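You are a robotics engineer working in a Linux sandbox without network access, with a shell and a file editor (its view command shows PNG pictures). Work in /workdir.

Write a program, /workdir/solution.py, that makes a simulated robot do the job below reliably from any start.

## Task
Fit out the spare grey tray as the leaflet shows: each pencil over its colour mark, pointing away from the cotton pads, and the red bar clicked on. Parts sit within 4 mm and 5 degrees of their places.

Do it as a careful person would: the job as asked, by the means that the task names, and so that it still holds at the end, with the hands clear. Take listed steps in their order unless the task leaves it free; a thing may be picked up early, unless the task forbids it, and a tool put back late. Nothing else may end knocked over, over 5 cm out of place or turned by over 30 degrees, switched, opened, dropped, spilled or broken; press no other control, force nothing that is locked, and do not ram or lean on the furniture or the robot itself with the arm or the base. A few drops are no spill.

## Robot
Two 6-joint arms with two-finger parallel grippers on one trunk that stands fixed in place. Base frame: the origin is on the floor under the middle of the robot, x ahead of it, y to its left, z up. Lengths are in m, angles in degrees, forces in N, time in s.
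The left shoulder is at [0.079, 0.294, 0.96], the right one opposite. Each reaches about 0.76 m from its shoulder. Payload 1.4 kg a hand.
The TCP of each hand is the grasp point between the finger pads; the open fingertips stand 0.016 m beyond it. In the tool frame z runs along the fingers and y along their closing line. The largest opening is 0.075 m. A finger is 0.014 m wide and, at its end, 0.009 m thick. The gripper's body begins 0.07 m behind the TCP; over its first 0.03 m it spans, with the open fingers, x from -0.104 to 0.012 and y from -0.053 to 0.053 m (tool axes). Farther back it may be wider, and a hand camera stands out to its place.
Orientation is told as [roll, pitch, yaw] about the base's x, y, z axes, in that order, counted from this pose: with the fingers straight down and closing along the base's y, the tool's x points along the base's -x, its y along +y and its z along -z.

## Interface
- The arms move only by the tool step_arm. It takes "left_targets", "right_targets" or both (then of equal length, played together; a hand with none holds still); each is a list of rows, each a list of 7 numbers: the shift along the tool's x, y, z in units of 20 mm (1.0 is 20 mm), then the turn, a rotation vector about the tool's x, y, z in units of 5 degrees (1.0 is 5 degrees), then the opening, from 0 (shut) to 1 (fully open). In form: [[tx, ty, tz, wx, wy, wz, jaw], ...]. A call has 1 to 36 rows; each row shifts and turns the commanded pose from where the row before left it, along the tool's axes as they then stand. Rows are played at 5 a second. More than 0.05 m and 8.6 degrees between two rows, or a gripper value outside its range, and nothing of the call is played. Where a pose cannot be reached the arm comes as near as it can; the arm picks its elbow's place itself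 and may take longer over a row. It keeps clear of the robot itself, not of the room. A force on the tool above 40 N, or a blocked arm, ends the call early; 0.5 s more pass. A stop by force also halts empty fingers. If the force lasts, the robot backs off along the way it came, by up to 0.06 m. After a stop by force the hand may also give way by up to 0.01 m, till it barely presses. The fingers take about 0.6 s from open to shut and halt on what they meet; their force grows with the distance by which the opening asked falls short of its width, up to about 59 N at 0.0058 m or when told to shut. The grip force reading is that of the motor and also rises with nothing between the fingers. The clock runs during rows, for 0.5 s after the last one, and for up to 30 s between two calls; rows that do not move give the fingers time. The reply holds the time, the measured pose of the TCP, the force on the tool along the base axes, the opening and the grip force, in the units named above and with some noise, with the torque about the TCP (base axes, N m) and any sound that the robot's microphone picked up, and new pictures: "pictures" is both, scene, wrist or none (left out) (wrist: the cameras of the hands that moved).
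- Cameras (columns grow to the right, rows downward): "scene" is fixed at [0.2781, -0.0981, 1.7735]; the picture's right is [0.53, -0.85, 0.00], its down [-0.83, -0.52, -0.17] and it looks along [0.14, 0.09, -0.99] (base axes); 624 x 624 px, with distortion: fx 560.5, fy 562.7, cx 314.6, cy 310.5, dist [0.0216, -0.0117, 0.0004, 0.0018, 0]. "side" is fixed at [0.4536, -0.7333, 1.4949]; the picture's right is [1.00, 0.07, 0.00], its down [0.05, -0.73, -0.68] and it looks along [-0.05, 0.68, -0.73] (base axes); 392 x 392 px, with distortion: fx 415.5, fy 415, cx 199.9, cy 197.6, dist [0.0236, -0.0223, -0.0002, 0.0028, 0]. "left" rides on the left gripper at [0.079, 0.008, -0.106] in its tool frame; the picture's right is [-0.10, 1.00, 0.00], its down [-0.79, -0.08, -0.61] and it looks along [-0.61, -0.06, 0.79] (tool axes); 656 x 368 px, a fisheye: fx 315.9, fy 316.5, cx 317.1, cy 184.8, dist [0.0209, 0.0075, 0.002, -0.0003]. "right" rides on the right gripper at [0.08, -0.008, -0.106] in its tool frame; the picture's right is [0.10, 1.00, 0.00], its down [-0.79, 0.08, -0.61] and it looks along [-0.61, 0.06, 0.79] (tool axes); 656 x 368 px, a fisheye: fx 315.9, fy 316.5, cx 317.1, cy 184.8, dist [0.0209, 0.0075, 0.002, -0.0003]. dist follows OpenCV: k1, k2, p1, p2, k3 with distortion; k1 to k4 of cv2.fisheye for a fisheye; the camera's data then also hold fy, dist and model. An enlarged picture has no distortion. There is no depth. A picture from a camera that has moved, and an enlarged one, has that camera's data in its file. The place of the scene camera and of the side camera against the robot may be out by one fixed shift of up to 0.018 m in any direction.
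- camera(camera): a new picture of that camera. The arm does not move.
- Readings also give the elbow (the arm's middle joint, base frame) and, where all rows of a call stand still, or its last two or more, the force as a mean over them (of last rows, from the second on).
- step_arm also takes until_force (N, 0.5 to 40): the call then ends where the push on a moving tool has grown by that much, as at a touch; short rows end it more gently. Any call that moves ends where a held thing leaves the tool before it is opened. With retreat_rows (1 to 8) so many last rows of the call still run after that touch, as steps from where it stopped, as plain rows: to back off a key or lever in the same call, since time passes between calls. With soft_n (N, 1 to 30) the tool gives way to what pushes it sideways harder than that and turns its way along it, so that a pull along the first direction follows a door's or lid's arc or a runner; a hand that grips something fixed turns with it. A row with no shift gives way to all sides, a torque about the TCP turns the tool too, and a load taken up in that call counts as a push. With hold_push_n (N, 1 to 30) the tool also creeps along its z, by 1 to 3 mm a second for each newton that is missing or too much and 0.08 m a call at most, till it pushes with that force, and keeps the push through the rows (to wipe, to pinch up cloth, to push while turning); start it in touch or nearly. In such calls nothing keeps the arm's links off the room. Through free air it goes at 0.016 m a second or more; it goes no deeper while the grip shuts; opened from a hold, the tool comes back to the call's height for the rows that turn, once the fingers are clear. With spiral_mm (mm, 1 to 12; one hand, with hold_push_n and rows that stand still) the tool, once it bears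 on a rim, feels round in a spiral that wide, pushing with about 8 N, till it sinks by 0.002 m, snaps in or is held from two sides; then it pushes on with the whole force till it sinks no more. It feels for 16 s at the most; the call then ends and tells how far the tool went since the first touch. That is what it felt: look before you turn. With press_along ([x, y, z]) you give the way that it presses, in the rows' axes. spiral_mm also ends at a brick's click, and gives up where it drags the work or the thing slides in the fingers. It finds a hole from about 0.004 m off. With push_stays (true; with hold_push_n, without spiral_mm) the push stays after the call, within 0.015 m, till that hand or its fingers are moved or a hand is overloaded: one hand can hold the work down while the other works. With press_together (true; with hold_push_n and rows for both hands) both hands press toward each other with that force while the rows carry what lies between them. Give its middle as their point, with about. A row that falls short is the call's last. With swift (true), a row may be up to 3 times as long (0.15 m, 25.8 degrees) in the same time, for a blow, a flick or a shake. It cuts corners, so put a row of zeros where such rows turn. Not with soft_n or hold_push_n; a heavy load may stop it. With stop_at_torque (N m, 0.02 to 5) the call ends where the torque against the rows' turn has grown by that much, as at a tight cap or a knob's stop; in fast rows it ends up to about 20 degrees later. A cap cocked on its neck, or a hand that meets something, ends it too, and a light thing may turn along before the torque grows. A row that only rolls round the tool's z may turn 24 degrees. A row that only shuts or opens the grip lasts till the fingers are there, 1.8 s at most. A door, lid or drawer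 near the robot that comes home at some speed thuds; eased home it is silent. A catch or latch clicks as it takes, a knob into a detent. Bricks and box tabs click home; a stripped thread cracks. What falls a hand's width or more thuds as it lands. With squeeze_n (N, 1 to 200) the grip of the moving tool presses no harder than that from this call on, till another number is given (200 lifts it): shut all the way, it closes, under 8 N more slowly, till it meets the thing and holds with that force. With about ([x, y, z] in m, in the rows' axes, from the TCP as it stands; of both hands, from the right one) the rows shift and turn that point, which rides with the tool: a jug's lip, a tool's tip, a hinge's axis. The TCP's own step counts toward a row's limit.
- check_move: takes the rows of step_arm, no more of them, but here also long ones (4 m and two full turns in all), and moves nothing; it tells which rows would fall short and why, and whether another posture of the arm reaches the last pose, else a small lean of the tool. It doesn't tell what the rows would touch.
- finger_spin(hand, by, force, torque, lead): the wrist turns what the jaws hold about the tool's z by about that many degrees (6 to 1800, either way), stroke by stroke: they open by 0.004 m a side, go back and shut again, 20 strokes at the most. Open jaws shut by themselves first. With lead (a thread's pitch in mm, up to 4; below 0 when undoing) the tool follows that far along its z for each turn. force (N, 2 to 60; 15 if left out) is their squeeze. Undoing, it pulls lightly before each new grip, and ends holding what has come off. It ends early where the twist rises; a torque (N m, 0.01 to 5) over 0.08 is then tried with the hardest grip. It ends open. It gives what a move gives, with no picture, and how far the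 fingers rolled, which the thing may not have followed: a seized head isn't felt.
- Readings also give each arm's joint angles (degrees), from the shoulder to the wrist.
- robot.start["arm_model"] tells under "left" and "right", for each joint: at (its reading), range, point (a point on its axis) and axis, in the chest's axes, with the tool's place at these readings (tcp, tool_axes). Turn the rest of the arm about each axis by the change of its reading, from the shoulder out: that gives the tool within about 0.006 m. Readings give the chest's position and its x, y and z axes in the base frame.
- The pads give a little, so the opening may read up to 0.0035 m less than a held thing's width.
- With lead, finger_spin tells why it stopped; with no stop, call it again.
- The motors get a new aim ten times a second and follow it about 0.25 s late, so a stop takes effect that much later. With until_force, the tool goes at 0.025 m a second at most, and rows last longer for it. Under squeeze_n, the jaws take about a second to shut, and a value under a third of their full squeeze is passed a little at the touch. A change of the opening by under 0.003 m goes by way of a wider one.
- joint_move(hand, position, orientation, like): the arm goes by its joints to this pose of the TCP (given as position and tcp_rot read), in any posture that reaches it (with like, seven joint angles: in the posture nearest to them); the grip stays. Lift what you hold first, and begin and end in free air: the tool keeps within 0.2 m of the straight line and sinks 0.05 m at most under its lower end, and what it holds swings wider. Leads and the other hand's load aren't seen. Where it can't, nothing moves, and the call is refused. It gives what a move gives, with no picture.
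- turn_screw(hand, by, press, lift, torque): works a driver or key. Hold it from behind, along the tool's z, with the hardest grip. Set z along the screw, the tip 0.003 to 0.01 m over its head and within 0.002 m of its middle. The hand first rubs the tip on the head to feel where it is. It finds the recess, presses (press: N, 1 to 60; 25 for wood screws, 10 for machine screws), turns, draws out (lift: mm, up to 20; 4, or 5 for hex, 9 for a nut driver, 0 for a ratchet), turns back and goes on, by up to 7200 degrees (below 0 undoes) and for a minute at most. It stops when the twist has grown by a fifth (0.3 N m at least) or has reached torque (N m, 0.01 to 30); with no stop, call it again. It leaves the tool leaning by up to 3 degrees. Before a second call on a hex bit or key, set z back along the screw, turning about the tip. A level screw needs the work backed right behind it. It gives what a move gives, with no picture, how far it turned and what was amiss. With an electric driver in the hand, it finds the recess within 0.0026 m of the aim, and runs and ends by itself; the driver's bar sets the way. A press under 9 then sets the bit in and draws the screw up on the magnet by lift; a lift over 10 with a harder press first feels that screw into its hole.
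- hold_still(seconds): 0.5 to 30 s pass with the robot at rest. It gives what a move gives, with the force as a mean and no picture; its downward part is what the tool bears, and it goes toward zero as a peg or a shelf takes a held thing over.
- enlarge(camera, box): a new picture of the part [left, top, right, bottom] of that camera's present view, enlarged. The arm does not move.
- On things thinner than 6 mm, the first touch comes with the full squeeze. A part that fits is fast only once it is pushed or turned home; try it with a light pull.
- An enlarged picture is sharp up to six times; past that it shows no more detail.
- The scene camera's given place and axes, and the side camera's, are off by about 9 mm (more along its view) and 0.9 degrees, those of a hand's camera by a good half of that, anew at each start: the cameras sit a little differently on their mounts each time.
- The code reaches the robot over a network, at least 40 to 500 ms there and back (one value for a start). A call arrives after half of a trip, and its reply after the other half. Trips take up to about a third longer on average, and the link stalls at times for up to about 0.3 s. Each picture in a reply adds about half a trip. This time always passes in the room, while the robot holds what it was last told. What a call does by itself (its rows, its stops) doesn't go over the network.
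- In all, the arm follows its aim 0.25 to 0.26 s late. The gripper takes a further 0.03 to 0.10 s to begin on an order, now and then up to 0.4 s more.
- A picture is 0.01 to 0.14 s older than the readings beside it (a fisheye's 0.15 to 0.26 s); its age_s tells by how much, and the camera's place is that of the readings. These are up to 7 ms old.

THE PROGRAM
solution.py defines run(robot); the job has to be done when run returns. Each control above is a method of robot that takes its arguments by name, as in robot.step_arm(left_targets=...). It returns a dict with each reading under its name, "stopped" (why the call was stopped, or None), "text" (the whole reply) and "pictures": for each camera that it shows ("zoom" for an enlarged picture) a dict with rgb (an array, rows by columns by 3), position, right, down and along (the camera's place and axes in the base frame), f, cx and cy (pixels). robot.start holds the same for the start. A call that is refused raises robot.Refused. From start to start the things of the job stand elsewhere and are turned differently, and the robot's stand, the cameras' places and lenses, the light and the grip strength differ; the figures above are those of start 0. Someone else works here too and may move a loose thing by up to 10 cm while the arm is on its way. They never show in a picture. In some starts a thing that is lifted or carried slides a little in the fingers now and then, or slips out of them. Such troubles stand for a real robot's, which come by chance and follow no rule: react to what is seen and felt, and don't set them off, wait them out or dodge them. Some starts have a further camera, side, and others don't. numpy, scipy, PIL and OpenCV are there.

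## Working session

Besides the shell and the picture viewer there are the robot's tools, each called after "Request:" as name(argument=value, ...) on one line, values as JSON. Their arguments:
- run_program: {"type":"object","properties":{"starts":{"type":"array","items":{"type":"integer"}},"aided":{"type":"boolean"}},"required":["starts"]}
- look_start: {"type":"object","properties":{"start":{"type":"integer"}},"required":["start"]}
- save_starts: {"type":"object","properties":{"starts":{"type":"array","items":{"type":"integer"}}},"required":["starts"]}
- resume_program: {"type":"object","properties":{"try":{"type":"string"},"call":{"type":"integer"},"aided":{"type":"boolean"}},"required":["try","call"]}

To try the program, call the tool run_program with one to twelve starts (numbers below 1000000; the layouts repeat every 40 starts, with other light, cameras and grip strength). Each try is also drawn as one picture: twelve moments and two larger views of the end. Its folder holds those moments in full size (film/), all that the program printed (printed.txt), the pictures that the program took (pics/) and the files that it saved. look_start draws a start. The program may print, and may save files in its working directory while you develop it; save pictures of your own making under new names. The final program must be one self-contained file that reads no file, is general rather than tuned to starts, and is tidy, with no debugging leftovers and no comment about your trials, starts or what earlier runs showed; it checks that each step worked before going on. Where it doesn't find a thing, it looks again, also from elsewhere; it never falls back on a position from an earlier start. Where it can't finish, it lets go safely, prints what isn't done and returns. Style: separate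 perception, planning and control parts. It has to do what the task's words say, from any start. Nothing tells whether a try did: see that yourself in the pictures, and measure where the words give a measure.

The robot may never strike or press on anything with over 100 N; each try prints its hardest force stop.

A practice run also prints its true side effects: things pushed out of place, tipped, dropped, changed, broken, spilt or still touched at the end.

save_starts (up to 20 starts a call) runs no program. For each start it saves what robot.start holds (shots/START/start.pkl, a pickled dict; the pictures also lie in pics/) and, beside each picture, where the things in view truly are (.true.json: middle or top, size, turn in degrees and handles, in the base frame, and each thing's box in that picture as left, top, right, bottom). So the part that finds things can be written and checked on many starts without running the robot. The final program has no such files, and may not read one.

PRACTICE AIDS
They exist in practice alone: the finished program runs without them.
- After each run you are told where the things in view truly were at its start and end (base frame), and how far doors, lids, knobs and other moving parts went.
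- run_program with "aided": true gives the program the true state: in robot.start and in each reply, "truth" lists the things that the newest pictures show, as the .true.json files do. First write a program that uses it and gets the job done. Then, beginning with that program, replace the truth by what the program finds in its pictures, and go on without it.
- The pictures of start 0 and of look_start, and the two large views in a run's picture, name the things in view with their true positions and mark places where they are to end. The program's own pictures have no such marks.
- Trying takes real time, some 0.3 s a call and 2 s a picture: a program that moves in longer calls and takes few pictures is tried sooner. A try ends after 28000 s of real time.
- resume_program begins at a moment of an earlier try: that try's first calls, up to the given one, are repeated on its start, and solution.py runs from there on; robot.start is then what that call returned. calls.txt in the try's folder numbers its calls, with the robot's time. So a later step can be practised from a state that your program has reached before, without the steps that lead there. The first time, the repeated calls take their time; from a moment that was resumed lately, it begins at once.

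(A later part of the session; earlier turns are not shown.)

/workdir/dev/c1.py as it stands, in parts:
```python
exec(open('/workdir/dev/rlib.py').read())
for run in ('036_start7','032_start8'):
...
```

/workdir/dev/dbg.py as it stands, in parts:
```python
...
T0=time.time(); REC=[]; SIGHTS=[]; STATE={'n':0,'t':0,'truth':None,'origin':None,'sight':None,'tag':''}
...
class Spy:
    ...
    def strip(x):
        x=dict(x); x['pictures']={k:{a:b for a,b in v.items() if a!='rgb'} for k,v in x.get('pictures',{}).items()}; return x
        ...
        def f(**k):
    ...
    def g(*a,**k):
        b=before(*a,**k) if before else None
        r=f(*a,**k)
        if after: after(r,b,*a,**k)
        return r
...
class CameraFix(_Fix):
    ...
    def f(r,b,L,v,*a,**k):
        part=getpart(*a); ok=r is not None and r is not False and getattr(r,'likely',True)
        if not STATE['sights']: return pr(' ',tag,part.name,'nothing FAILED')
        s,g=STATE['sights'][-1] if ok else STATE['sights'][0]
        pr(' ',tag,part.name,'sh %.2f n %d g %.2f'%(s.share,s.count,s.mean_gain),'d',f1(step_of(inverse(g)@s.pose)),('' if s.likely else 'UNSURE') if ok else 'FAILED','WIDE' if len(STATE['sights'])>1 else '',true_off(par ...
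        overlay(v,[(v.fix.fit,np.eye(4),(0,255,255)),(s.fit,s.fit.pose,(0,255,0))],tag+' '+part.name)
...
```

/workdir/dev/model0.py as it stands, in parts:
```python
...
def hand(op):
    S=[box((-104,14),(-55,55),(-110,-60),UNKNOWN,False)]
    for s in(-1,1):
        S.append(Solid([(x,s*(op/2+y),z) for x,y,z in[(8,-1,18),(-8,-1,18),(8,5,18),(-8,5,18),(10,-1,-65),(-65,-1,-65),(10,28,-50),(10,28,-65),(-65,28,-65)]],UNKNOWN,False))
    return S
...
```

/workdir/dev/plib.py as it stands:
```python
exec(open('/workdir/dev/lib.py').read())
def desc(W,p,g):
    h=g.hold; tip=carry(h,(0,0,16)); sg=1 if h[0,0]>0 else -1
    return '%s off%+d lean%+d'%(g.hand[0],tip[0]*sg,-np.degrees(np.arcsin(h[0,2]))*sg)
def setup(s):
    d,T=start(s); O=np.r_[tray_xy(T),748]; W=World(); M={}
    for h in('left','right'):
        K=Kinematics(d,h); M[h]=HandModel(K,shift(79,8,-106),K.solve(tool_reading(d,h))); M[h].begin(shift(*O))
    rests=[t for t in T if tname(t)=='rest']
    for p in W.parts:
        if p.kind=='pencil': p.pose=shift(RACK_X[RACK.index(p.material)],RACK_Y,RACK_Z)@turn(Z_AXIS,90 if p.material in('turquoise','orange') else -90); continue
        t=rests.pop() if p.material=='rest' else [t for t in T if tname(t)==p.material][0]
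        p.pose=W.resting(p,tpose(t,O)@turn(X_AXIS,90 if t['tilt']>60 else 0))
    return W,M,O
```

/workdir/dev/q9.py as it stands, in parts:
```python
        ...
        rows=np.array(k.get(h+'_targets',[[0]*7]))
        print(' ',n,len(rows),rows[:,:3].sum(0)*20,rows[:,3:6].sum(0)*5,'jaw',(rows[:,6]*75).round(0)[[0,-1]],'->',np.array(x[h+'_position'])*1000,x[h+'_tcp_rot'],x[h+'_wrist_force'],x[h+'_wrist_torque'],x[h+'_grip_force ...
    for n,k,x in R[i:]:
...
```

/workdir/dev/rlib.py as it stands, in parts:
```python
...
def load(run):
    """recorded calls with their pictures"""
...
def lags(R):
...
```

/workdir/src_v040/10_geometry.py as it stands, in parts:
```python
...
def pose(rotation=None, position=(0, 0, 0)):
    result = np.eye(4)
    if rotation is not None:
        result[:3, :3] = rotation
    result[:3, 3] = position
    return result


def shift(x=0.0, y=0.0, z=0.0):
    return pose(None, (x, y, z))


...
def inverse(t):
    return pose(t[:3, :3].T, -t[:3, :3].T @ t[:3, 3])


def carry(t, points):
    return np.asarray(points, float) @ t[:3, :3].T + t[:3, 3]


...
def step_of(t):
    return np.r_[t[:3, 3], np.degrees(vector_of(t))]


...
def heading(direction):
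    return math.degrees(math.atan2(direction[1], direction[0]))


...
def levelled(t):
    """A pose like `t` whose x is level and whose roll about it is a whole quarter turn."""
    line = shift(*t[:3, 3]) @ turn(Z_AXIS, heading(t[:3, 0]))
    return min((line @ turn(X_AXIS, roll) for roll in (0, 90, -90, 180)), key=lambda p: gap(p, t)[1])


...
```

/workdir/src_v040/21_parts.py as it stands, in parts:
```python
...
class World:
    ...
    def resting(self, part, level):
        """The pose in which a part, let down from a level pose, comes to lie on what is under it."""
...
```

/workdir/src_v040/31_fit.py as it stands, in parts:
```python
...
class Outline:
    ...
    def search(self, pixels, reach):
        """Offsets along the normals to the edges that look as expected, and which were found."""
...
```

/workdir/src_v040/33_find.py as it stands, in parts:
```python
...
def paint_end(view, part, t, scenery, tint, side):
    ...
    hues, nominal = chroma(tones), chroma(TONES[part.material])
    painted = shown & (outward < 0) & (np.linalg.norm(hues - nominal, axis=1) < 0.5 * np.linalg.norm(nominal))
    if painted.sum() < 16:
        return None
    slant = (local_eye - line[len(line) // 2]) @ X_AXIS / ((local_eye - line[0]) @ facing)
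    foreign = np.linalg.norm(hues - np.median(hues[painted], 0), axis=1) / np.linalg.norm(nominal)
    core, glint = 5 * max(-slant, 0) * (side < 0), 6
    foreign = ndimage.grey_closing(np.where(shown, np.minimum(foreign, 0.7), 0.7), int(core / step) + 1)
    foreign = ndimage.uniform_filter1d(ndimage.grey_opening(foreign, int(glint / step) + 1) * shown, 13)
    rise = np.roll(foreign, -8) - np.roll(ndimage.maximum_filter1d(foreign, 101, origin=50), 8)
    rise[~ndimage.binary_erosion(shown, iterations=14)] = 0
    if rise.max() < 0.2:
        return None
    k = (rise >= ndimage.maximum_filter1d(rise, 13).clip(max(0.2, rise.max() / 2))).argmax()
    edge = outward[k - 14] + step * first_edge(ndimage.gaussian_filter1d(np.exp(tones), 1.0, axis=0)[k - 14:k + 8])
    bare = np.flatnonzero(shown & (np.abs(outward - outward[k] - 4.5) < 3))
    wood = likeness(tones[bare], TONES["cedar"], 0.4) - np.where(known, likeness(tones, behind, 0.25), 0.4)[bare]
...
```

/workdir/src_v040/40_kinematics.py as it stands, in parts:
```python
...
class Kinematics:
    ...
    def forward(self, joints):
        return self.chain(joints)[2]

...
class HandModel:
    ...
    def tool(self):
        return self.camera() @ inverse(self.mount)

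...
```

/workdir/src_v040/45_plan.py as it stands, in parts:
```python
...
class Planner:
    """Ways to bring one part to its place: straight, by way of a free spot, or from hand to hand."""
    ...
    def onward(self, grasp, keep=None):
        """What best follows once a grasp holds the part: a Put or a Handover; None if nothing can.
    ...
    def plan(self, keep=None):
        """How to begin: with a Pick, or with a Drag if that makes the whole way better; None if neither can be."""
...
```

View /workdir/runs/040_start93/film.png

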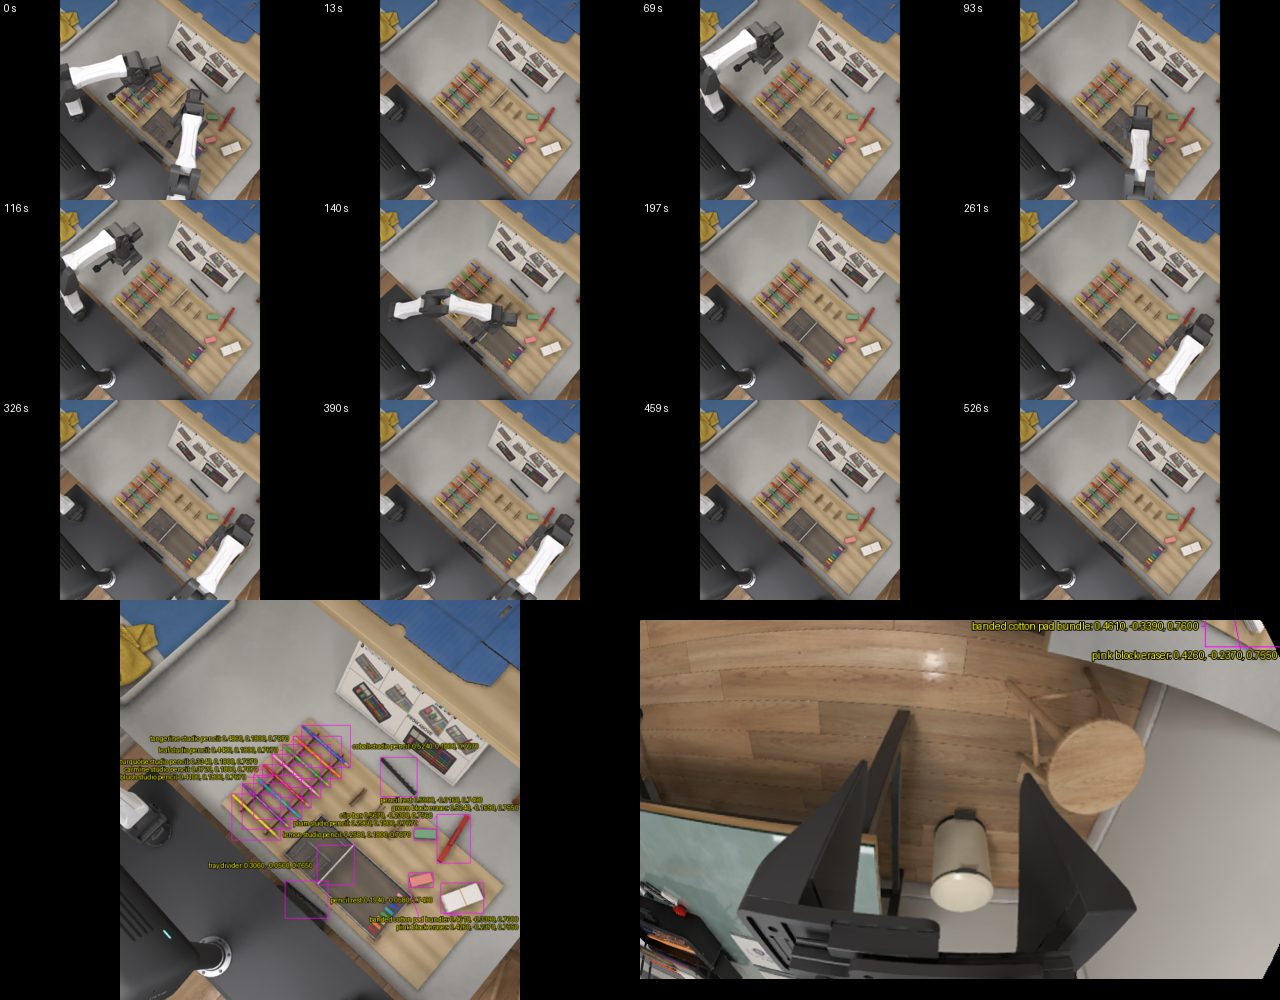

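```bash
cd /workdir && cat dev/lib.py; cat > dev/u1.py <<'EOF'
exec(open('/workdir/dev/rlib.py').read())
np.set_printoptions(precision=2,suppress=True,linewidth=190)
run,a,b=sys.argv[1].replace('s','_start'),int(sys.argv[2]),int(sys.argv[3])
R=pickle.load(open(f'/workdir/runs/{run}/rec.pkl','rb')); K,out=lags(R)
for i,h,P,q0,q1 in out:
    if a<=i<=b and P is not None:
        x=R[i][2]; print(i,h[0],len(P)-1,'q',q1.round(1),'dq',q1-q0,'cmd-q',P[-1]-q1,'dxyz',(K[h].forward(q1)-K[h].forward(q0))[:3,3].round(1),'F',x[h+'_wrist_force'],'op %.1f'%(x[h+'_opening']*1000))
EOF
python dev/u1.py 040s90 383 392; python dev/u1.py 040s106 64 74;  python dev/u1.py 040s106 157 166
```

```text
import glob,pickle,json,os,sys
from PIL import Image
_src=''.join(open(f).read()+'\n\n' for f in sorted(glob.glob('/workdir/src/*.py')))
open('/tmp/_all.py','w').write(_src)
exec(compile(_src,'/tmp/_all.py','exec'))
np.set_printoptions(precision=2,suppress=True,linewidth=170)
def save(name,im): Image.fromarray(np.ascontiguousarray(im)).save('/workdir/v/'+name+'.png')
def start(s):
    d=pickle.load(open(f'/workdir/shots/{s}/start.pkl','rb'))
    t={}
    for f in glob.glob(f'/workdir/shots/{s}/pics/*.true.json'):
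        for x in json.load(open(f))['things']: t[(x['name'],tuple(x['centre']))]=x
    return d,list(t.values())
def tray_xy(things):
    for x in things:
        if x['name']=='tray divider': return np.array(x['centre'][:2])*1000-[175,120]
def tile(ims,n):
    h=max(i.shape[0] for i in ims);w=max(i.shape[1] for i in ims)
    ims=[np.pad(i,((0,h-i.shape[0]),(0,w-i.shape[1]),(0,0))) for i in ims]
    while len(ims)%n: ims.append(np.zeros_like(ims[0]))
    return np.vstack([np.hstack(ims[i:i+n]) for i in range(0,len(ims),n)])
def planeview(v,o,eu,ev,ur,vr,s,grid=10,gain=1.0):
    """rectify on plane o+u*eu+v*ev; u to the right, v upward"""
    us=np.arange(ur[0],ur[1],1/s); vs=np.arange(vr[1],vr[0],-1/s)
    P=np.array(o,float)+us[None,:,None]*np.array(eu)+vs[:,None,None]*np.array(ev)
    px=v.project(P).astype(np.float32)
    im=cv2.remap(v.rgb,px[...,0],px[...,1],cv2.INTER_CUBIC)
    im=np.clip(im*gain,0,255).astype(np.uint8)
    if grid:
        for u in np.arange(np.ceil(ur[0]/grid)*grid,ur[1],grid):
            c=int(round((u-ur[0])*s)); im[::6,min(c,im.shape[1]-1)]=(0,255,255); cv2.putText(im,'%g'%u,(c+1,10),0,.35,(255,255,255),1)
        for w in np.arange(np.ceil(vr[0]/grid)*grid,vr[1],grid):
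            r=int(round((vr[1]-w)*s)); im[min(r,im.shape[0]-1),::6]=(0,255,255); cv2.putText(im,'%g'%w,(0,r-1),0,.35,(255,255,255),1)
    return im
import time
def show(view,fits,scale=1,gamma=.8,cam=False):
    im=np.clip((view.rgb/255.)**gamma*255,0,255).astype(np.uint8)
    im=cv2.resize(im,None,fx=scale,fy=scale,interpolation=cv2.INTER_CUBIC)
    for f in fits:
        P=np.eye(4) if hasattr(f,'fit') else f.pose
        f=getattr(f,'fit',f); k=0
        for o in getattr(f,'outlines',[]):
            m=f.matched[k:k+len(o.points)];k+=len(o.points)
            if o.view is view:
                for p,ok in zip(view.project(carry(P,o.points)),m):
                    q=((p+.5)*scale-.5)*16
                    cv2.circle(im,(int(q[0]),int(q[1])),16,(0,255,0) if ok else (255,0,255),-1,cv2.LINE_AA,4)
    return im
RACK=['yellow','purple','turquoise','red','pink','green','orange','blue']
def rack_solids():
    return sum([placed(pencil_solids(c),shift(x,RACK_Y,RACK_Z)@turn(Z_AXIS,90 if c in('turquoise','orange') else -90)) for c,x in zip(RACK,RACK_X)],[])
NAMES={'carmine':'red','tangerine':'orange','lemon':'yellow','leaf':'green','turquoise':'turquoise','cobalt':'blue','plum':'purple','blush':'pink'}
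def tname(t):
    n=t['name']
    if 'studio' in n: return NAMES[n.split()[0]]
    return {'tray divider':'divider','pencil rest':'rest','banded cotton pad bundle':'pads','pink block eraser':'pink eraser','green block eraser':'green eraser','clip bar':'bar'}.get(n)
def tpose(t,O):
    n=tname(t)
    return shift(*(np.array(t['centre'])*1000-O))@turn(Z_AXIS,t['yaw']+(0 if n=='pads' or n in COLOURS else 90))
def tsolids(n):
    if n in COLOURS: return pencil_solids(n)
    return {'divider':lambda:block((132.6,3,26),n),'rest':rest_solids,'bar':bar_solids,'pads':pads_solids}.get(n,lambda:block((56,24,15),n))()
def scene_set(run):
    st,log=pickle.load(open(f'/workdir/runs/{run}/log.pkl','rb'))
    r=[x[-1] for x in log if x[0] in('scene','full')][0]
    Z=[x[-1]['pictures']['zoom'] for x in log if x[0]=='sz' or x[1]=='scene' and x[0]!='full']
    return r['pictures']['scene'],Z,r['truth']
RUNS=['009_start7','009_start2','009_start10','009_start17','008_start3','008_start8','005_start5','005_start14']
383 r 1 q [ 23.2  62.2  61.5  15.8  98.7 100.9] dq [ 0.03 -0.02 -0.16  0.48 -0.03 -0.07] cmd-q [-0.36  0.59  0.09 -0.67  0.32  0.32] dxyz [-0.9  0.1 -0.1] F [0.9, -0.3, -0.4] op 75.0
384 r 2 q [ 23.2  62.3  61.7  15.7  98.7 101. ] dq [ 0.01  0.02  0.26 -0.16  0.05  0.1 ] cmd-q [-0.34  0.55 -0.32 -0.02  0.24  0.14] dxyz [-0.6 -0.3 -1.5] F [2.2, 2.1, -1.2] op 31.1
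385 r 4 q [ 22.8  70.8  50.7  18.1  98.3 100.6] dq [ -0.38   8.54 -11.03   2.4   -0.45  -0.38] cmd-q [-0.55  1.23 -1.17  0.65 -0.37 -0.36] dxyz [ 18.9   4.8 -25.6] F [-3.4, -1.9, 0.6] op 28.7
386 r 5 q [ 22.5  76.2  42.7  20.6  98.3 100.6] dq [-0.33  5.36 -8.01  2.54 -0.   -0.04] cmd-q [-0.54  1.17 -1.14  0.75  0.06  0.04] dxyz [ 11.4   0.5 -12.2] F [-6.2, -2.4, 1.3] op 28.7
387 r 1 q [ 22.7  75.9  42.1  21.4  98.4 100.7] dq [ 0.17 -0.23 -0.64  0.79  0.13  0.12] cmd-q [-0.38 -1.13 -0.04 -0.04 -0.08 -0.12] dxyz [0.3 1.9 5. ] F [2.5, -0.1, -0.5] op 28.7
388 r 1 q [ 22.6  76.1  42.2  20.8  98.4 100.7] dq [-0.11  0.14  0.13 -0.58  0.05 -0.05] cmd-q [-0.49 -1.33  0.49 -0.34  0.    0.05] dxyz [ 1.3 -1.  -1. ] F [4.0, 1.3, -1.4] op 28.7
389 r 1 q [ 22.4  75.8  42.8  20.5  98.1 100.7] dq [-0.12 -0.23  0.6  -0.32 -0.31 -0.03] cmd-q [-0.47 -1.07 -0.11 -0.01 -0.26  0.02] dxyz [-0.6 -0.8 -0.6] F [5.9, 2.2, -1.0] op 28.7
390 r 2 q [ 22.5  75.7  42.6  19.6  98.  100.8] dq [ 0.02 -0.15 -0.14 -0.97 -0.13  0.17] cmd-q [-0.35 -0.32 -0.29  1.01 -0.06 -0.15] dxyz [3.6 2.1 5.7] F [-0.3, 0.3, 0.7] op 0.2
391 r 2 q [ 22.4  75.8  42.6  19.4  97.9 100.7] dq [-0.02  0.08 -0.03 -0.16 -0.06 -0.1 ] cmd-q [-0.31 -0.4  -0.4   0.57  0.   -0.05] dxyz [ 0.3  0.1 -0.3] F [1.6, 0.4, -1.2] op 6.0
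392 r 4 q [ 22.7  71.6  48.8  17.4  98.1 100.9] dq [ 0.27 -4.17  6.15 -1.96  0.18  0.2 ] cmd-q [-0.05 -1.08  0.08 -0.32  0.52  0.44] dxyz [-8.2 -0.5 10. ] F [5.8, 1.0, -1.2] op 6.0
64 l 1 q [ 13.1  64.3  51.7  33.4  58.2 -76.9] dq [ 0.05 -0.11 -0.    0.26  0.03  0.03] cmd-q [ 0.05  0.67 -0.24  0.08 -0.19 -0.19] dxyz [-0.8 -0.3  0.6] F [-2.6, 0.2, -0.4] op 74.3
65 l 2 q [ 13.1  64.7  52.   33.   58.1 -77. ] dq [ 0.04  0.39  0.27 -0.45 -0.03 -0.08] cmd-q [ 0.02  0.17 -0.51  0.53 -0.13 -0.1 ] dxyz [-0.7 -0.3 -4.8] F [-1.6, 0.2, 0.3] op 18.7
66 l 3 q [ 15.   69.6  46.1  31.7  59.5 -75.1] dq [ 1.92  4.93 -5.94 -1.29  1.31  1.82] cmd-q [ 0.22  1.1  -1.21  0.63  0.23  0.29] dxyz [ 11.1 -20.8 -13.5] F [-4.4, 1.3, 0.0] op 18.7
67 l 5 q [ 14.6  73.7  40.8  33.4  59.  -75.6] dq [-0.44  4.09 -5.25  1.73 -0.45 -0.44] cmd-q [-0.26  0.69  0.04  0.08 -0.31 -0.26] dxyz [  6.1   2.2 -13.6] F [1.3, -1.7, 0.0] op 18.7
68 l 1 q [ 14.6  72.6  42.9  31.9  59.1 -75.2] dq [ 0.07 -1.07  2.1  -1.54  0.06  0.37] cmd-q [-0.13 -0.5  -0.83  0.87 -0.05  0.26] dxyz [-0.9 -0.5  1.2] F [5.7, -1.9, -1.4] op 18.7
69 l 1 q [ 14.6  72.7  42.9  32.2  59.1 -75.3] dq [-0.01  0.08 -0.05  0.32  0.   -0.04] cmd-q [-0.05  1.69 -2.01  1.31  0.01 -0.01] dxyz [-1.1  0.4 -1.2] F [-2.9, -0.2, 0.6] op 18.7
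70 l 1 q [ 14.6  72.8  42.5  32.5  59.  -75.3] dq [ 0.    0.16 -0.37  0.32 -0.02 -0.05] cmd-q [-0.06  1.53 -1.64  0.99  0.03 -0.  ] dxyz [-0.  -0.1 -0. ] F [-3.2, -0.5, 0.1] op 18.7
71 l 2 q [ 14.6  73.2  42.1  32.1  59.  -75.3] dq [-0.07  0.38 -0.37 -0.43 -0.02  0.02] cmd-q [ 0.01  1.53 -1.09  0.12  0.03 -0.08] dxyz [ 2.2  0.2 -0.8] F [-1.8, 1.4, 3.7] op 18.8
72 l 2 q [ 14.7  73.3  41.   32.3  58.9 -75.3] dq [ 0.08  0.08 -1.11  0.21 -0.08 -0.02] cmd-q [-0.07  0.5   0.24 -0.06  0.11 -0.06] dxyz [ 3.4 -2.1  5.9] F [2.7, 0.1, 0.4] op 0.0
73 l 2 q [ 14.6  73.5  40.8  32.2  58.9 -75.3] dq [-0.03  0.17 -0.21 -0.12 -0.02 -0.01] cmd-q [-0.04  0.33 -0.13  0.28  0.13 -0.04] dxyz [ 0.9  0.1 -0.2] F [1.5, -0.6, -0.6] op 5.9
74 l 4 q [ 14.9  70.8  43.3  32.6  59.  -75.3] dq [ 0.26 -2.62  2.49  0.45  0.04  0.02] cmd-q [ 0.13 -1.46  0.94 -0.95 -0.03  0.47] dxyz [-5.5 -1.4 11.3] F [6.1, -1.6, -0.5] op 5.9
157 r 1 q [ 19.7  63.6  63.   14.5 100.5 102.5] dq [-0.04 -0.01 -0.09  0.09 -0.09 -0.11] cmd-q [ 0.28  0.52  0.28 -0.3   0.26  0.25] dxyz [ 0.2 -0.1  0.5] F [0.5, 0.7, 0.8] op 75.2
158 r 2 q [ 19.7  63.7  63.   14.5 100.5 102.5] dq [ 0.01  0.09 -0.02  0.04 -0.01  0.03] cmd-q [ 0.23  0.42  0.21 -0.25  0.18  0.11] dxyz [-0.3  0.1 -0.9] F [-0.6, 0.2, 0.3] op 17.0
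159 r 4 q [ 20.   72.5  50.7  18.9 102.7 103.3] dq [  0.35   8.84 -12.32   4.44   2.17   0.79] cmd-q [ 0.36  0.96 -0.38 -0.12  0.67  0.46] dxyz [ 18.    3.7 -26. ] F [-6.0, -0.9, 1.5] op 17.0
160 r 5 q [ 19.6  77.7  42.2  21.4 102.6 103.1] dq [-0.45  5.22 -8.52  2.51 -0.14 -0.23] cmd-q [ 0.    1.04  0.13 -0.09  0.14 -0.56] dxyz [13.9 -0.1 -7.4] F [-7.5, -1.8, 2.6] op 17.0
161 r 2 q [ 19.5  77.6  42.5  21.  102.3 103.1] dq [-0.14 -0.11  0.31 -0.47 -0.26  0.03] cmd-q [-0.02  0.12  0.92 -0.34  0.26 -0.09] dxyz [ 0.8 -0.6  0.5] F [-1.0, -0.2, 2.1] op 17.0
162 r 1 q [ 19.5  77.7  42.4  21.2 102.6 103.1] dq [ 0.09  0.02 -0.14  0.18  0.26  0.03] cmd-q [ 0.07 -0.02  1.06  0.17  0.67 -0.08] dxyz [-0.1  0.2  0.2] F [0.5, -0.7, 1.6] op 16.9
163 r 2 q [ 19.5  77.6  42.4  21.1 102.7 103.1] dq [-0.01 -0.02  0.06 -0.01  0.13  0.01] cmd-q [ 0.16  0.02  1.   -0.15  0.54 -0.07] dxyz [-0.  -0.5 -0.2] F [-0.2, 0.4, 1.2] op 16.9
164 r 3 q [ 19.6  78.   41.8  21.7 102.6 103.1] dq [ 0.05  0.32 -0.64  0.51 -0.08  0.  ] cmd-q [ 0.1   1.36  1.42 -1.42  0.07 -0.06] dxyz [-0.2  0.8 -0.6] F [-5.7, -2.3, 4.8] op 16.8
165 r 2 q [ 19.5  78.2  41.1  21.5 102.6 103.1] dq [-0.05  0.29 -0.72 -0.12 -0.06 -0.02] cmd-q [ 0.15  0.23  0.97 -0.19  0.14 -0.04] dxyz [2.5 0.5 2. ] F [-3.7, -0.9, 0.6] op 5.0
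166 r 3 q [ 19.6  77.8  41.2  22.4 102.5 103.2] dq [ 0.03 -0.4   0.09  0.83 -0.02  0.07] cmd-q [ 0.13 -1.81  0.63  0.25  0.02 -0.12] dxyz [-1.7 -0.2  1.7] F [0.3, 1.2, -0.7] op 5.0
```

```bash
cd /workdir && cat > dev/u2.py <<'EOF'
exec(open('/workdir/dev/plib.py').read())
def gd(g): return g.hand[0]+'%d'%np.degrees(np.arccos(np.clip(-g.hold[:3,2]@g.face[:3,2],-1,1)))+':'
kinds=os.environ.get('K','rest bar').split()
def trace(W,M,p):
    txt=''
    for leg in range(4):
        P=Planner(W,M,p); k=P.plan()
        if k is None: txt+='NOPLAN'; break
        if isinstance(k,Drag):
            txt+='D%.0f(%d,%d)'%(k.cost,*k.shifts[-1,:2])+gd(k.grasp); p.pose=W.resting(p,shift(*k.shifts[-1])@levelled(p.pose)); continue
        o=P.onward(k.grasp); sw=step_of(inverse(k.grasp.face)@inverse(p.pose)@k.tool@inverse(k.grasp.hold)@k.grasp.face)
        txt+=gd(k.grasp)+"%.0f"%k.cost+"r%.0f"%sw[3]*bool(abs(sw[3])>5)+"k%.0f"%sw[5]*bool(abs(sw[5])>5)+'w%.0f'%k.grasp.width+'z%.0f'%(k.grasp.face[:3,2]@carry(k.grasp.hold,(0,0,16)))
        if isinstance(o,Handover): txt+='H'; o=P.onward(o.grasp)
        if o.final: break
        txt+='S'; p.pose=o.place
    return txt
if __name__=='__main__':
  for s in map(int,sys.argv[1:]):
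    W,M,O=setup(s); out=[]; T0=time.time()
    for p in W.parts:
        if p.material in kinds or p.kind in kinds:
            at='(%d,%d,%d|%d)'%(*p.pose[:3,3],heading(p.pose[:3,0])%180)
            out.append(p.name[:2]+at+trace(W,M,p))
        p.pose=p.goal
    print(s,O[:2].round(),' '.join(out),'%.0fs'%(time.time()-T0),flush=True)
EOF
(timeout 500 python dev/u2.py 13 26 0 1 2 3 4 5 6 7 8 9 11 12 > /tmp/a.txt 2>&1 &  timeout 500 python dev/u2.py 10 14 15 16 17 18 19 20 21 22 23 24 25 27 28 29 > /tmp/b.txt 2>&1; wait); cat /tmp/a.txt /tmp/b.txt
```

```text
13 [306. -95.] fi(-112,37,0|93)r10:12r-30w6z1 se(293,79,0|84)r10:6r-21k15w6z-0 re(261,-135,8|8)r10:7w14z-8Sr0:2w8z3 39s
26 [406. -95.] fi(263,139,0|88)l36:23r21k15w6z9Sr10:1w6z-5 se(290,10,0|90)r27:13r-30w6z1 re(173,-90,11|0)r19:2w8z5 27s
0 [356. -95.] fi(229,-28,8|5)r19:2w6z-4 se(203,-247,8|96)r0:0w6z-6 re(247,22,9|5)r27:3w8z5 4s
1 [406. -45.] fi(199,18,8|166)r27:4r-7w6z-4 se(176,87,8|8)l27:4w6z-4 re(251,-152,9|135)r27:4r-13w8z5 4s
2 [256. -95.] fi(240,-163,8|153)r0:6w6z-6 se(274,81,0|76)l10:20r7w18z-1H re(169,-36,11|172)r19:3r-13w8z5 40s
3 [306.  55.] fi(175,-10,8|0)l10:4w6z1 se(276,54,6|153)l19:8w6z-4Sr10:1w6z-5 re(251,-75,9|171)r10:7r13k-30w8z4 18s
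4 [306.  55.] fi(295,112,0|101)l10:1r7w6z-5 se(153,-161,8|14)r0:1w6z-6 re(263,-97,7|99)r0:3r-13w8z3 5s
5 [356. -95.] fi(181,-41,8|4)r10:0w6z-5 se(307,187,-5|133)l36:22k15w18z2H re(235,-115,9|31)r19:2w8z5 69s
6 [306. -95.] fi(153,-60,8|0)r10:0w6z-5 se(280,274,5|56)l0:7r7w6z-6Sr10:1w6z-5 re(-96,-308,7|80)r19:5r21w8z5 10s
7 [ 256. -145.] fi(99,-230,8|48)r19:3w6z-4 se(239,-29,8|12)r0:10w6z-6Sr19:3w6z-4 re(186,-140,10|177)r10:4w8z4 18s
8 [256.   5.] fi(236,-173,8|98)r19:3w6z-4 se(290,41,0|109)r19:7r13w6z-2 re(160,-285,9|69)r19:2w8z5 13s
9 [356.   5.] fi(194,70,8|1)l10:2r13w6z-1 se(292,180,0|105)l10:5r-21w6z-3 re(141,-263,10|80)r10:1w8z4 6s
11 [406.  55.] fi(153,91,8|9)l10:1w6z-5 se(290,81,0|86)l10:11r-30w6z-0 re(210,-159,11|90)r0:4r21w8z3 15s
12 [356. -45.] fi(123,-39,8|102)r0:0w6z-6 se(271,25,7|3)r36:7r21w6z-3 re(127,-220,11|92)r10:1w8z4 11s
10 [406. -45.] fi(181,-218,8|59)r10:1r-7w6z-5 se(168,-123,8|165)r10:1w6z-5 re(288,7,3|101)r19:11r38w8z5 9s
14 [256. -45.] fi(150,-107,8|73)r19:3w6z-4 se(194,78,8|170)l0:4w6z-6 re(285,-108,-2|89)r0:17r-7w9z-1H 48s
15 [406. -95.] fi(113,-21,8|67)r10:0w6z-5 se(280,26,6|15)r46:8r-7w6z-3 re(186,-210,10|1)r19:2w8z5 8s
16 [406.   5.] fi(277,242,0|81)l10:9r-30w6z-0 se(199,-199,8|131)r19:2r7w6z-4 re(123,6,11|112)l19:2w8z5 14s
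17 [306. -95.] fi(85,-224,8|174)r10:0w6z-5 se(136,-86,8|89)r10:1w6z-5 re(263,-92,3|89)r0:2r7w8z3 3s
18 [356. -45.] fi(211,-30,8|4)r19:2r-7w6z-4 se(268,58,7|33)l36:8r-21w6z-3 re(200,-213,11|46)r10:1w8z4 9s
19 [306. -95.] fi(175,-10,8|0)r0:3w6z-1 se(200,-209,8|67)r10:1w6z-5 re(168,28,11|176)r0:2w8z3 4s
20 [356. -95.] fi(265,-59,7|174)r36:3w6z-3 se(237,32,8|18)r27:3w6z-4 re(173,-90,11|0)r10:1w8z4 4s
21 [306. -45.] fi(282,230,-5|77)l0:20r-7w18z-1H se(274,50,6|167)r19:7r13k-15w6z1 re(270,-45,7|50)r0:7r-21k30w8z3 56s
22 [306.  55.] fi(223,-102,8|173)r10:3r7w6z-5 se(242,36,8|1)l10:4r-7w6z-5 re(89,-275,11|174)r0:2w8z3 4s
23 [406. -45.] fi(-104,65,0|85)r0:1w6z-6 se(279,66,6|8)l46:11r21w6z-3 re(220,-164,9|2)r27:3w8z5 7s
24 [406. -45.] fi(175,-164,8|176)r10:1w6z-5 se(219,38,8|178)r27:5r-13w6z0 re(77,-321,7|14)r10:1w8z4 5s
25 [406. -95.] fi(293,4,0|91)r0:14r38w6z1 se(276,252,0|73)D4(-170,200)l32:l0:16w18z-3H re(211,-151,10|26)r19:2r7w8z5 88s
27 [406.  55.] fi(300,138,0|131)l36:7r-13w6z0 se(175,55,8|0)l10:2r-7w6z-5 re(160,-47,11|153)l27:3w8z5 8s
28 [406.  55.] fi(51,-241,8|61)r10:0w6z-5 se(239,55,8|0)l36:4w6z-3 re(163,-105,11|20)r19:2w8z5 5s
29 [406. -45.] fi(246,-154,8|89)r10:5r-21w6z-3 se(301,105,0|110)l27:13r30w6z1 re(135,-111,11|104)r10:1w8z4 14s
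```

```bash
cd /workdir && cat > dev/u3.py <<'EOF'
import glob,re,sys
rows=[]
for f in sorted(glob.glob('/workdir/runs/03[4-9]_*/out.txt')+glob.glob('/workdir/runs/04*/out.txt')):
    L=open(f).read().split('\n'); plan=part=''
    for i,l in enumerate(L):
        if '=====' in l: part=l.split('===== ')[1].split(' r')[0] if 'review' not in l else part
        if '  plan ' in l: plan=l.split('plan ')[1]
        if 'HANDOVER' in l: plan='HANDOVER'
        m=re.search(r'jaw 0.0 -> (\S+) (\S+) \((.*)\)',l)
        if m and 'DRAG' not in plan:
            bad='not shut' in L[i+1]; d=[float(x) for x in m[3].split()]
            if bad or (abs(d[2])>2.5 and 'pencil' not in part[-7:]): print(f.split('/')[3].replace('_start','s'),l.split(']')[0],part[:12],'BAD' if bad else 'ok ',m[1],d,'|',L[i-1].split('creep')[-1].strip()[:16],'|',plan[:95].replace('swing ','').replace('.0',''))
            rows.append((bad,d[2]))
print(len(rows),sum(b for b,_ in rows))
EOF
python dev/u3.py
```

```text
034s14 [48 152 divider ok  1.8 [-0.9, 2.0, -3.3] | (0.9 -1.2 0.9 -0 | 6.5 l tip(29 0 0.7) z(-1.7 0 -9.8) w3 open 20 (-7 -0 0)
036s14 [51 143 divider ok  1.8 [-0.8, 1.9, 3.6] | (-0.9 0.3 0.8 0. | 6.4 l tip(29 0 0.7) z(-1.7 0 -9.8) w3 open 20 (-7 -0 0)
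036s14 [89 258 first pencil BAD 0.2 [1.4, 1.0, 3.9] | (0.1 1.6 3.4 0.4 | 13.7 r tip(27 0 3.2) z(-3.4 0 -9.4) w6 open 25 (21 0 0)
037s40 [44 134 divider BAD 11.6 [-2.1, -0.4, -2.1] | (0.1 0.4 -0.1 -0 | 1.5 l tip(-11.5 0 1.4) z(3.4 0 -9.4) w3 open 19 (0 0 0)
038s44 [44 128 divider BAD 11.7 [-1.7, 0.1, -2.9] | (-1.0 0.8 -1.0 0 | 0.7 l tip(-17.5 0 0.7) z(-1.7 0 -9.8) w3 open 19 (0 -0 0)
038s48 [339 940 green eraser BAD 0.0 [1.7, -2.1, 5.4] | (1.5 -1.1 1.9 -0 | 8.3 l tip(0 0 0.9) z(0 0 -10) w23.6 open 41 (-13 0 0)
038s54 [352 1160 red bar BAD 0.3 [1.7, 0.9, 2.6] | (-1.1 -0.2 -0.8  | 2.6 r tip(4.3 0 5.4) z(5 -0 -8.7) w8 open 24 (0 0 0)
039s48 [153 422 red pencil BAD 0.1 [-0.1, -0.0, 0.0] | (-0.8 -1.2 0.8 - | 6.4 r tip(30 0 -3.8) z(0 0 -10) w7.1 open 23 (-21 0 0)
039s54 [157 476 red bar BAD 0.1 [0.0, -0.3, 0.2] | (-0.6 0.5 -0.4 0 | 2.7 r tip(4.3 0 5.4) z(5 -0 -8.7) w8 open 24 (-0 0 -0)
040s106 [44 120 divider ok  5.3 [-1.9, 1.0, -4.0] | (-1.1 1.1 -0.2 0 | 2 l tip(-27 0 1.4) z(3.4 0 -9.4) w3 open 20 (-7 -0 -0)
040s106 [72 216 first pencil BAD 0.0 [4.3, -1.2, 6.3] | (1.5 -1.3 4.5 -0 | 22.8 l tip(42.2 0 8.6) z(-5.9 0 -8.1) w6 open 19 (-21 -0 -0)
040s106 [231 918 second penci BAD 2.4 [4.6, 1.0, -2.0] | (-1.2 0.4 -0.1 0 | 16.3 r tip(29 -6 0) z(-1.7 -9.8 0) w17.6 open 34 (-0 -0 0)
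040s88 [44 115 divider BAD 11.7 [-0.4, -0.3, -2.1] | (-0.4 0.2 -0.7 0 | 3.7 l tip(13.5 0 0.7) z(-1.7 0 -9.8) w3 open 19 (0 -0 -0)
040s88 [386 1034 cotton pads BAD 49.7 [-0.5, -0.1, -0.0] | (0.0 -0.3 0.5 -0 | 13 r tip(-31 0 -3.1) z(0 0 -10) w43.2 open 57 (30 0 0)
040s88 [560 1618 pink eraser BAD 0.0 [-0.4, 0.6, -0.6] | (-0.8 1.0 0.1 0. | 7.1 l tip(0 0 0.9) z(0 0 -10) w23.6 open 40 (0 0 0)
040s90 [309 826 green eraser BAD 0.0 [2.0, -0.8, 0.4] | (0.3 -0.8 -0.8 0 | 0.6 r tip(0 0 0.9) z(0 0 -10) w23.6 open 40 (0 -0 -0)
040s90 [390 1031 red bar BAD 0.2 [3.1, 1.8, 4.3] | (0.6 0.7 1.1 0.2 | 10.3 r tip(15.5 0 4.4) z(0 0 -10) w8 open 29 (-38 -0 0)
527 14
```

```bash
cd /workdir && sed -n '/===== red bar/,$p' runs/040_start82/out.txt | cut -c1-150 | grep -v in_place | head -70; python dev/u1.py 040s82 444 449; sed -n 445,449p runs/040_start82/calls.txt | cut -c1-250
```

```text
[431 1170] ===== red bar r2716 (249.5 -97.9 750.0) (265.1 -99.1 745.7)
[431 1170]   plan 3.5 r tip(4.0 0.0 4.8) z(3.4 -0.0 -9.4) w8.0 open 26 swing (-13.0 0.0 0.0)
[433 1182]  look r 0.94 450  (2.7 -0.5 0.8) open 75.1
[433 1182]   track red bar sh 1.00 n 80 g 0.74 d (-0.3 0.0 -0.0 -0.5 -0.1 0.1)   
[433 1182]   plan 3.5 r tip(4.0 0.0 4.8) z(3.4 -0.0 -9.4) w8.0 open 26 swing (-13.0 -0.0 0.0)
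[434 1189]    jaw 25.8 -> 29.4 3.4 (2.9 0.9 3.2)
[436 1193]    creep (-1.3 0.5 -1.8 -0.2 0.4 0.2) F (-1.2 -0.1 -0.2)
[437 1194]    creep (-0.4 1.2 -1.5 0.2 0.2 0.1) F (2.9 0.3 -0.7)
[438 1195]    creep (-0.8 -0.0 0.2 -0.2 -0.0 0.2) F (1.7 0.9 -1.2)
[439 1196]    jaw 0.0 -> 6.9 21.7 (-0.2 -0.1 0.5)
[440 1198]    creep (1.5 0.7 0.4 0.0 -0.1 0.0) F (4.0 0.6 -2.4)
[443 1203]  look r 0.88 1254  (-0.4 0.5 -0.7) open 6.9
[443 1203]   in_hand red bar sh 0.89 n 66 g 0.49 d (0.5 0.2 0.0 0.3 -0.2 0.3)   
[443 1203]   lower (0.0 0.0 2.0 0.0 0.0 180.0)
[445 1207]    creep (-0.0 -0.4 -1.3 -0.1 0.1 -0.1) F (-1.5 0.3 0.1)
[446 1210] EXTRA [('heard', 'snap')]
[446 1210]     push (255.6 -152.4 803.9) (3.3 23.6 3.0) (3.7 -1.2 18.4)
[447 1211] EXTRA [('heard', 'pop')]
[447 1211]    press 20 (-0.7 0.7 -2.4 0.7 1.3 -0.5) (-1.3 -54.5 31.4 2.2 -1.0 179.4) 'snappop'
[449 1213]  look r 0.90 1323  (0.1 -0.3 0.2) open 6.8
[449 1213]   in_hand red bar sh 0.95 n 71 g 0.47 d (-0.5 -0.1 -0.1 -0.0 0.1 0.2)   
[449 1213]   lower (0.0 0.0 2.0 0.0 0.0 180.0)
[451 1217]    creep (-0.8 -0.3 1.0 -0.0 0.1 0.0) F (0.5 -0.2 0.6)
[452 1219] EXTRA [('heard', 'snap')]
[452 1219]     push (254.3 -151.6 803.5) (3.0 24.5 2.9) (5.7 -2.7 24.1)
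[453 1220] EXTRA [('heard', 'pop')]
[453 1220]    press 27 (-0.8 0.7 -4.9 0.2 2.0 -0.2) (-2.3 -54.5 31.2 3.2 -0.3 179.7) 'snappopsnappop'
[455 1223]  look r 0.90 1322  (1.3 -0.4 -0.0) open 7.0
[455 1223]   in_hand red bar sh 0.92 n 67 g 0.47 d (-0.4 -0.1 -0.0 -0.1 0.1 0.0)   
[455 1223]   lower (2.5 0.0 2.0 0.0 0.0 180.0)
[457 1226]    creep (-1.5 0.1 0.5 0.0 0.4 0.1) F (0.1 0.2 0.8)
[458 1229] EXTRA [('heard', 'snap')]
[458 1229]     push (254.4 -151.7 803.4) (3.8 24.9 3.4) (4.6 -1.2 21.0)
[459 1230] EXTRA [('heard', 'pop')]
[459 1230]    press 24 (-0.9 0.2 -4.8 1.0 1.9 -0.3) (-0.7 -54.4 30.9 3.5 -1.6 179.8) 'snappopsnappopsnappop'
[461 1233]  look r 0.89 1321  (0.3 -0.3 -0.0) open 7.0
[461 1233]   in_hand red bar sh 0.93 n 68 g 0.45 d (-0.2 0.0 -0.0 -0.0 0.1 -0.0)   
[461 1233]   lower (-2.5 0.0 2.0 0.0 0.0 180.0)
[463 1236]    creep (-1.0 0.3 1.1 -0.0 0.2 0.1) F (0.2 -0.8 1.3)
[464 1239]     push (249.0 -150.5 806.0) (3.5 25.1 2.9) (4.8 -2.9 21.2)
[465 1240]    press 24 (-2.1 1.0 -2.7 0.8 2.4 -0.8) (-6.5 -53.5 33.5 4.1 -1.2 179.3) 'snappopsnappopsnappop'
[467 1242]  look r 0.89 1289  (0.6 0.1 0.3) open 7.0
[467 1242]   in_hand red bar sh 0.93 n 67 g 0.38 d (-1.3 -0.0 -0.3 -0.1 0.5 0.1)   
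[467 1242]   lower (0.0 1.5 2.0 0.0 0.0 180.0)
[469 1246]    creep (-2.1 -0.8 1.0 -0.3 0.4 0.1) F (1.1 0.0 2.1)
[470 1247]    creep (-1.9 -0.8 0.9 -0.3 0.4 0.1) F (-1.0 -0.4 1.7)
[471 1247]    creep (-1.9 -0.8 0.9 -0.3 0.4 0.1) F (0.5 0.0 0.4)
[472 1248]    creep (-2.0 -0.8 1.0 -0.3 0.4 0.1) F (-1.1 0.6 0.6)
[473 1251]     push (250.1 -150.2 805.9) (3.3 25.6 2.6) (3.8 -2.2 19.8)
[474 1252]    press 24 (-1.5 0.9 -2.9 0.8 2.2 -0.6) (-4.5 -53.2 33.2 4.2 -0.8 179.5) 'snappopsnappopsnappop'
[476 1254]  look r 0.90 1299  (0.5 -0.9 -0.1) open 7.0
[476 1254]   in_hand red bar sh 0.93 n 67 g 0.37 d (-0.3 -0.1 -0.1 -0.1 0.2 0.1)   
[476 1254]   lower (0.0 -1.5 2.0 0.0 0.0 180.0)
[478 1258]    creep (-0.4 0.1 1.3 -0.0 0.0 -0.0) F (-1.0 0.2 2.2)
[479 1261]     push (251.9 -151.5 805.2) (3.0 25.0 3.0) (6.1 -1.0 21.3)
[480 1262]    press 24 (0.0 1.1 -4.2 0.5 1.7 -0.1) (-1.0 -55.1 32.2 2.7 -0.7 179.9) 'snappopsnappopsnappop'
[482 1264]  look r 0.89 1293  (0.5 -0.1 -0.2) open 7.0
[482 1264]   in_hand red bar sh 0.96 n 69 g 0.40 d (0.3 -0.1 0.1 -0.1 -0.1 -0.2)   
[482 1264] PRINT red bar: it does not click on
[482 1264]   free_hands
[484 1272]   lower (115.0 -50.0 -21.7 0.0 0.0 90.0)
[486 1275]    creep (-1.0 1.0 2.7 0.3 0.2 0.1) F (-1.0 -0.3 1.6)
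[487 1276]    creep (-1.1 1.0 2.5 0.3 0.2 0.1) F (-3.3 -0.4 3.5)
[488 1277]    creep (-1.0 1.0 2.5 0.3 0.2 0.1) F (-1.9 0.4 2.7)
[489 1278]    creep (-1.3 1.5 2.3 0.4 0.2 0.2) F (-0.3 -0.4 2.2)
[490 1280]    jaw 16.0 -> 16.0 0.1 (-1.0 0.1 -0.8)
[491 1281]    creep (0.8 0.1 -0.0 0.0 -0.2 0.0) F (0.6 -0.9 -2.0)
[493 1284] ===== review
[495 1290]  look r 0.85 909  (1.0 0.9 0.4) open 75.0
[497 1299]  look r 0.83 496  (0.8 -0.9 0.6) open 75.0
444 r 3 q [ 25.7  32.2 110.1  57.9  79.1  21.3] dq [-0.43  2.63  2.58 -5.22  0.    0.25] cmd-q [ 0.01  0.69  0.04 -0.19 -0.56  0.36] dxyz [ -1.6  -2.6 -24.8] F [-0.4, 0.1, 0.1] op 6.9
445 r 4 q [ 25.7  34.2 110.5  55.4  79.   21.3] dq [-0.04  1.95  0.49 -2.47 -0.08 -0.03] cmd-q [ 0.19  0.43  0.08 -0.03  0.04  0.07] dxyz [  0.7   0.4 -13.2] F [-1.5, 0.3, 0.1] op 6.9
446 r 10 q [ 25.4  35.4 110.   55.4  78.1  20.9] dq [-0.3   1.23 -0.57 -0.01 -0.87 -0.35] cmd-q [ 0.48 -0.8   0.65 -0.02  0.92  0.43] dxyz [ 0.3  1.2 -3.4] F [3.7, -1.2, 18.4] op 6.9
448 r 5 q [ 25.4  32.  108.5  60.3  77.9  20.8] dq [ 0.12 -3.33 -1.42  4.35  0.08 -0.01] cmd-q [ 0.03 -0.82 -0.56  0.78 -0.11  0.06] dxyz [ 1.4  1.  23.8] F [-0.5, -0.5, -1.2] op 6.9
449 r 1 q [ 25.3  32.  108.5  60.2  77.9  20.8] dq [-0.04  0.02  0.   -0.01  0.01 -0.04] cmd-q [ 0.08 -0.45 -0.44  0.38 -0.13  0.1 ] dxyz [ 0.1 -0.2 -0.1] F [0.1, 1.0, -0.5] op 6.8
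445 1207.0 s step_arm
446 1209.7 s step_arm
447 1210.6 s joint_move
448 1212.3 s step_arm
449 1213.2 s step_arm
```

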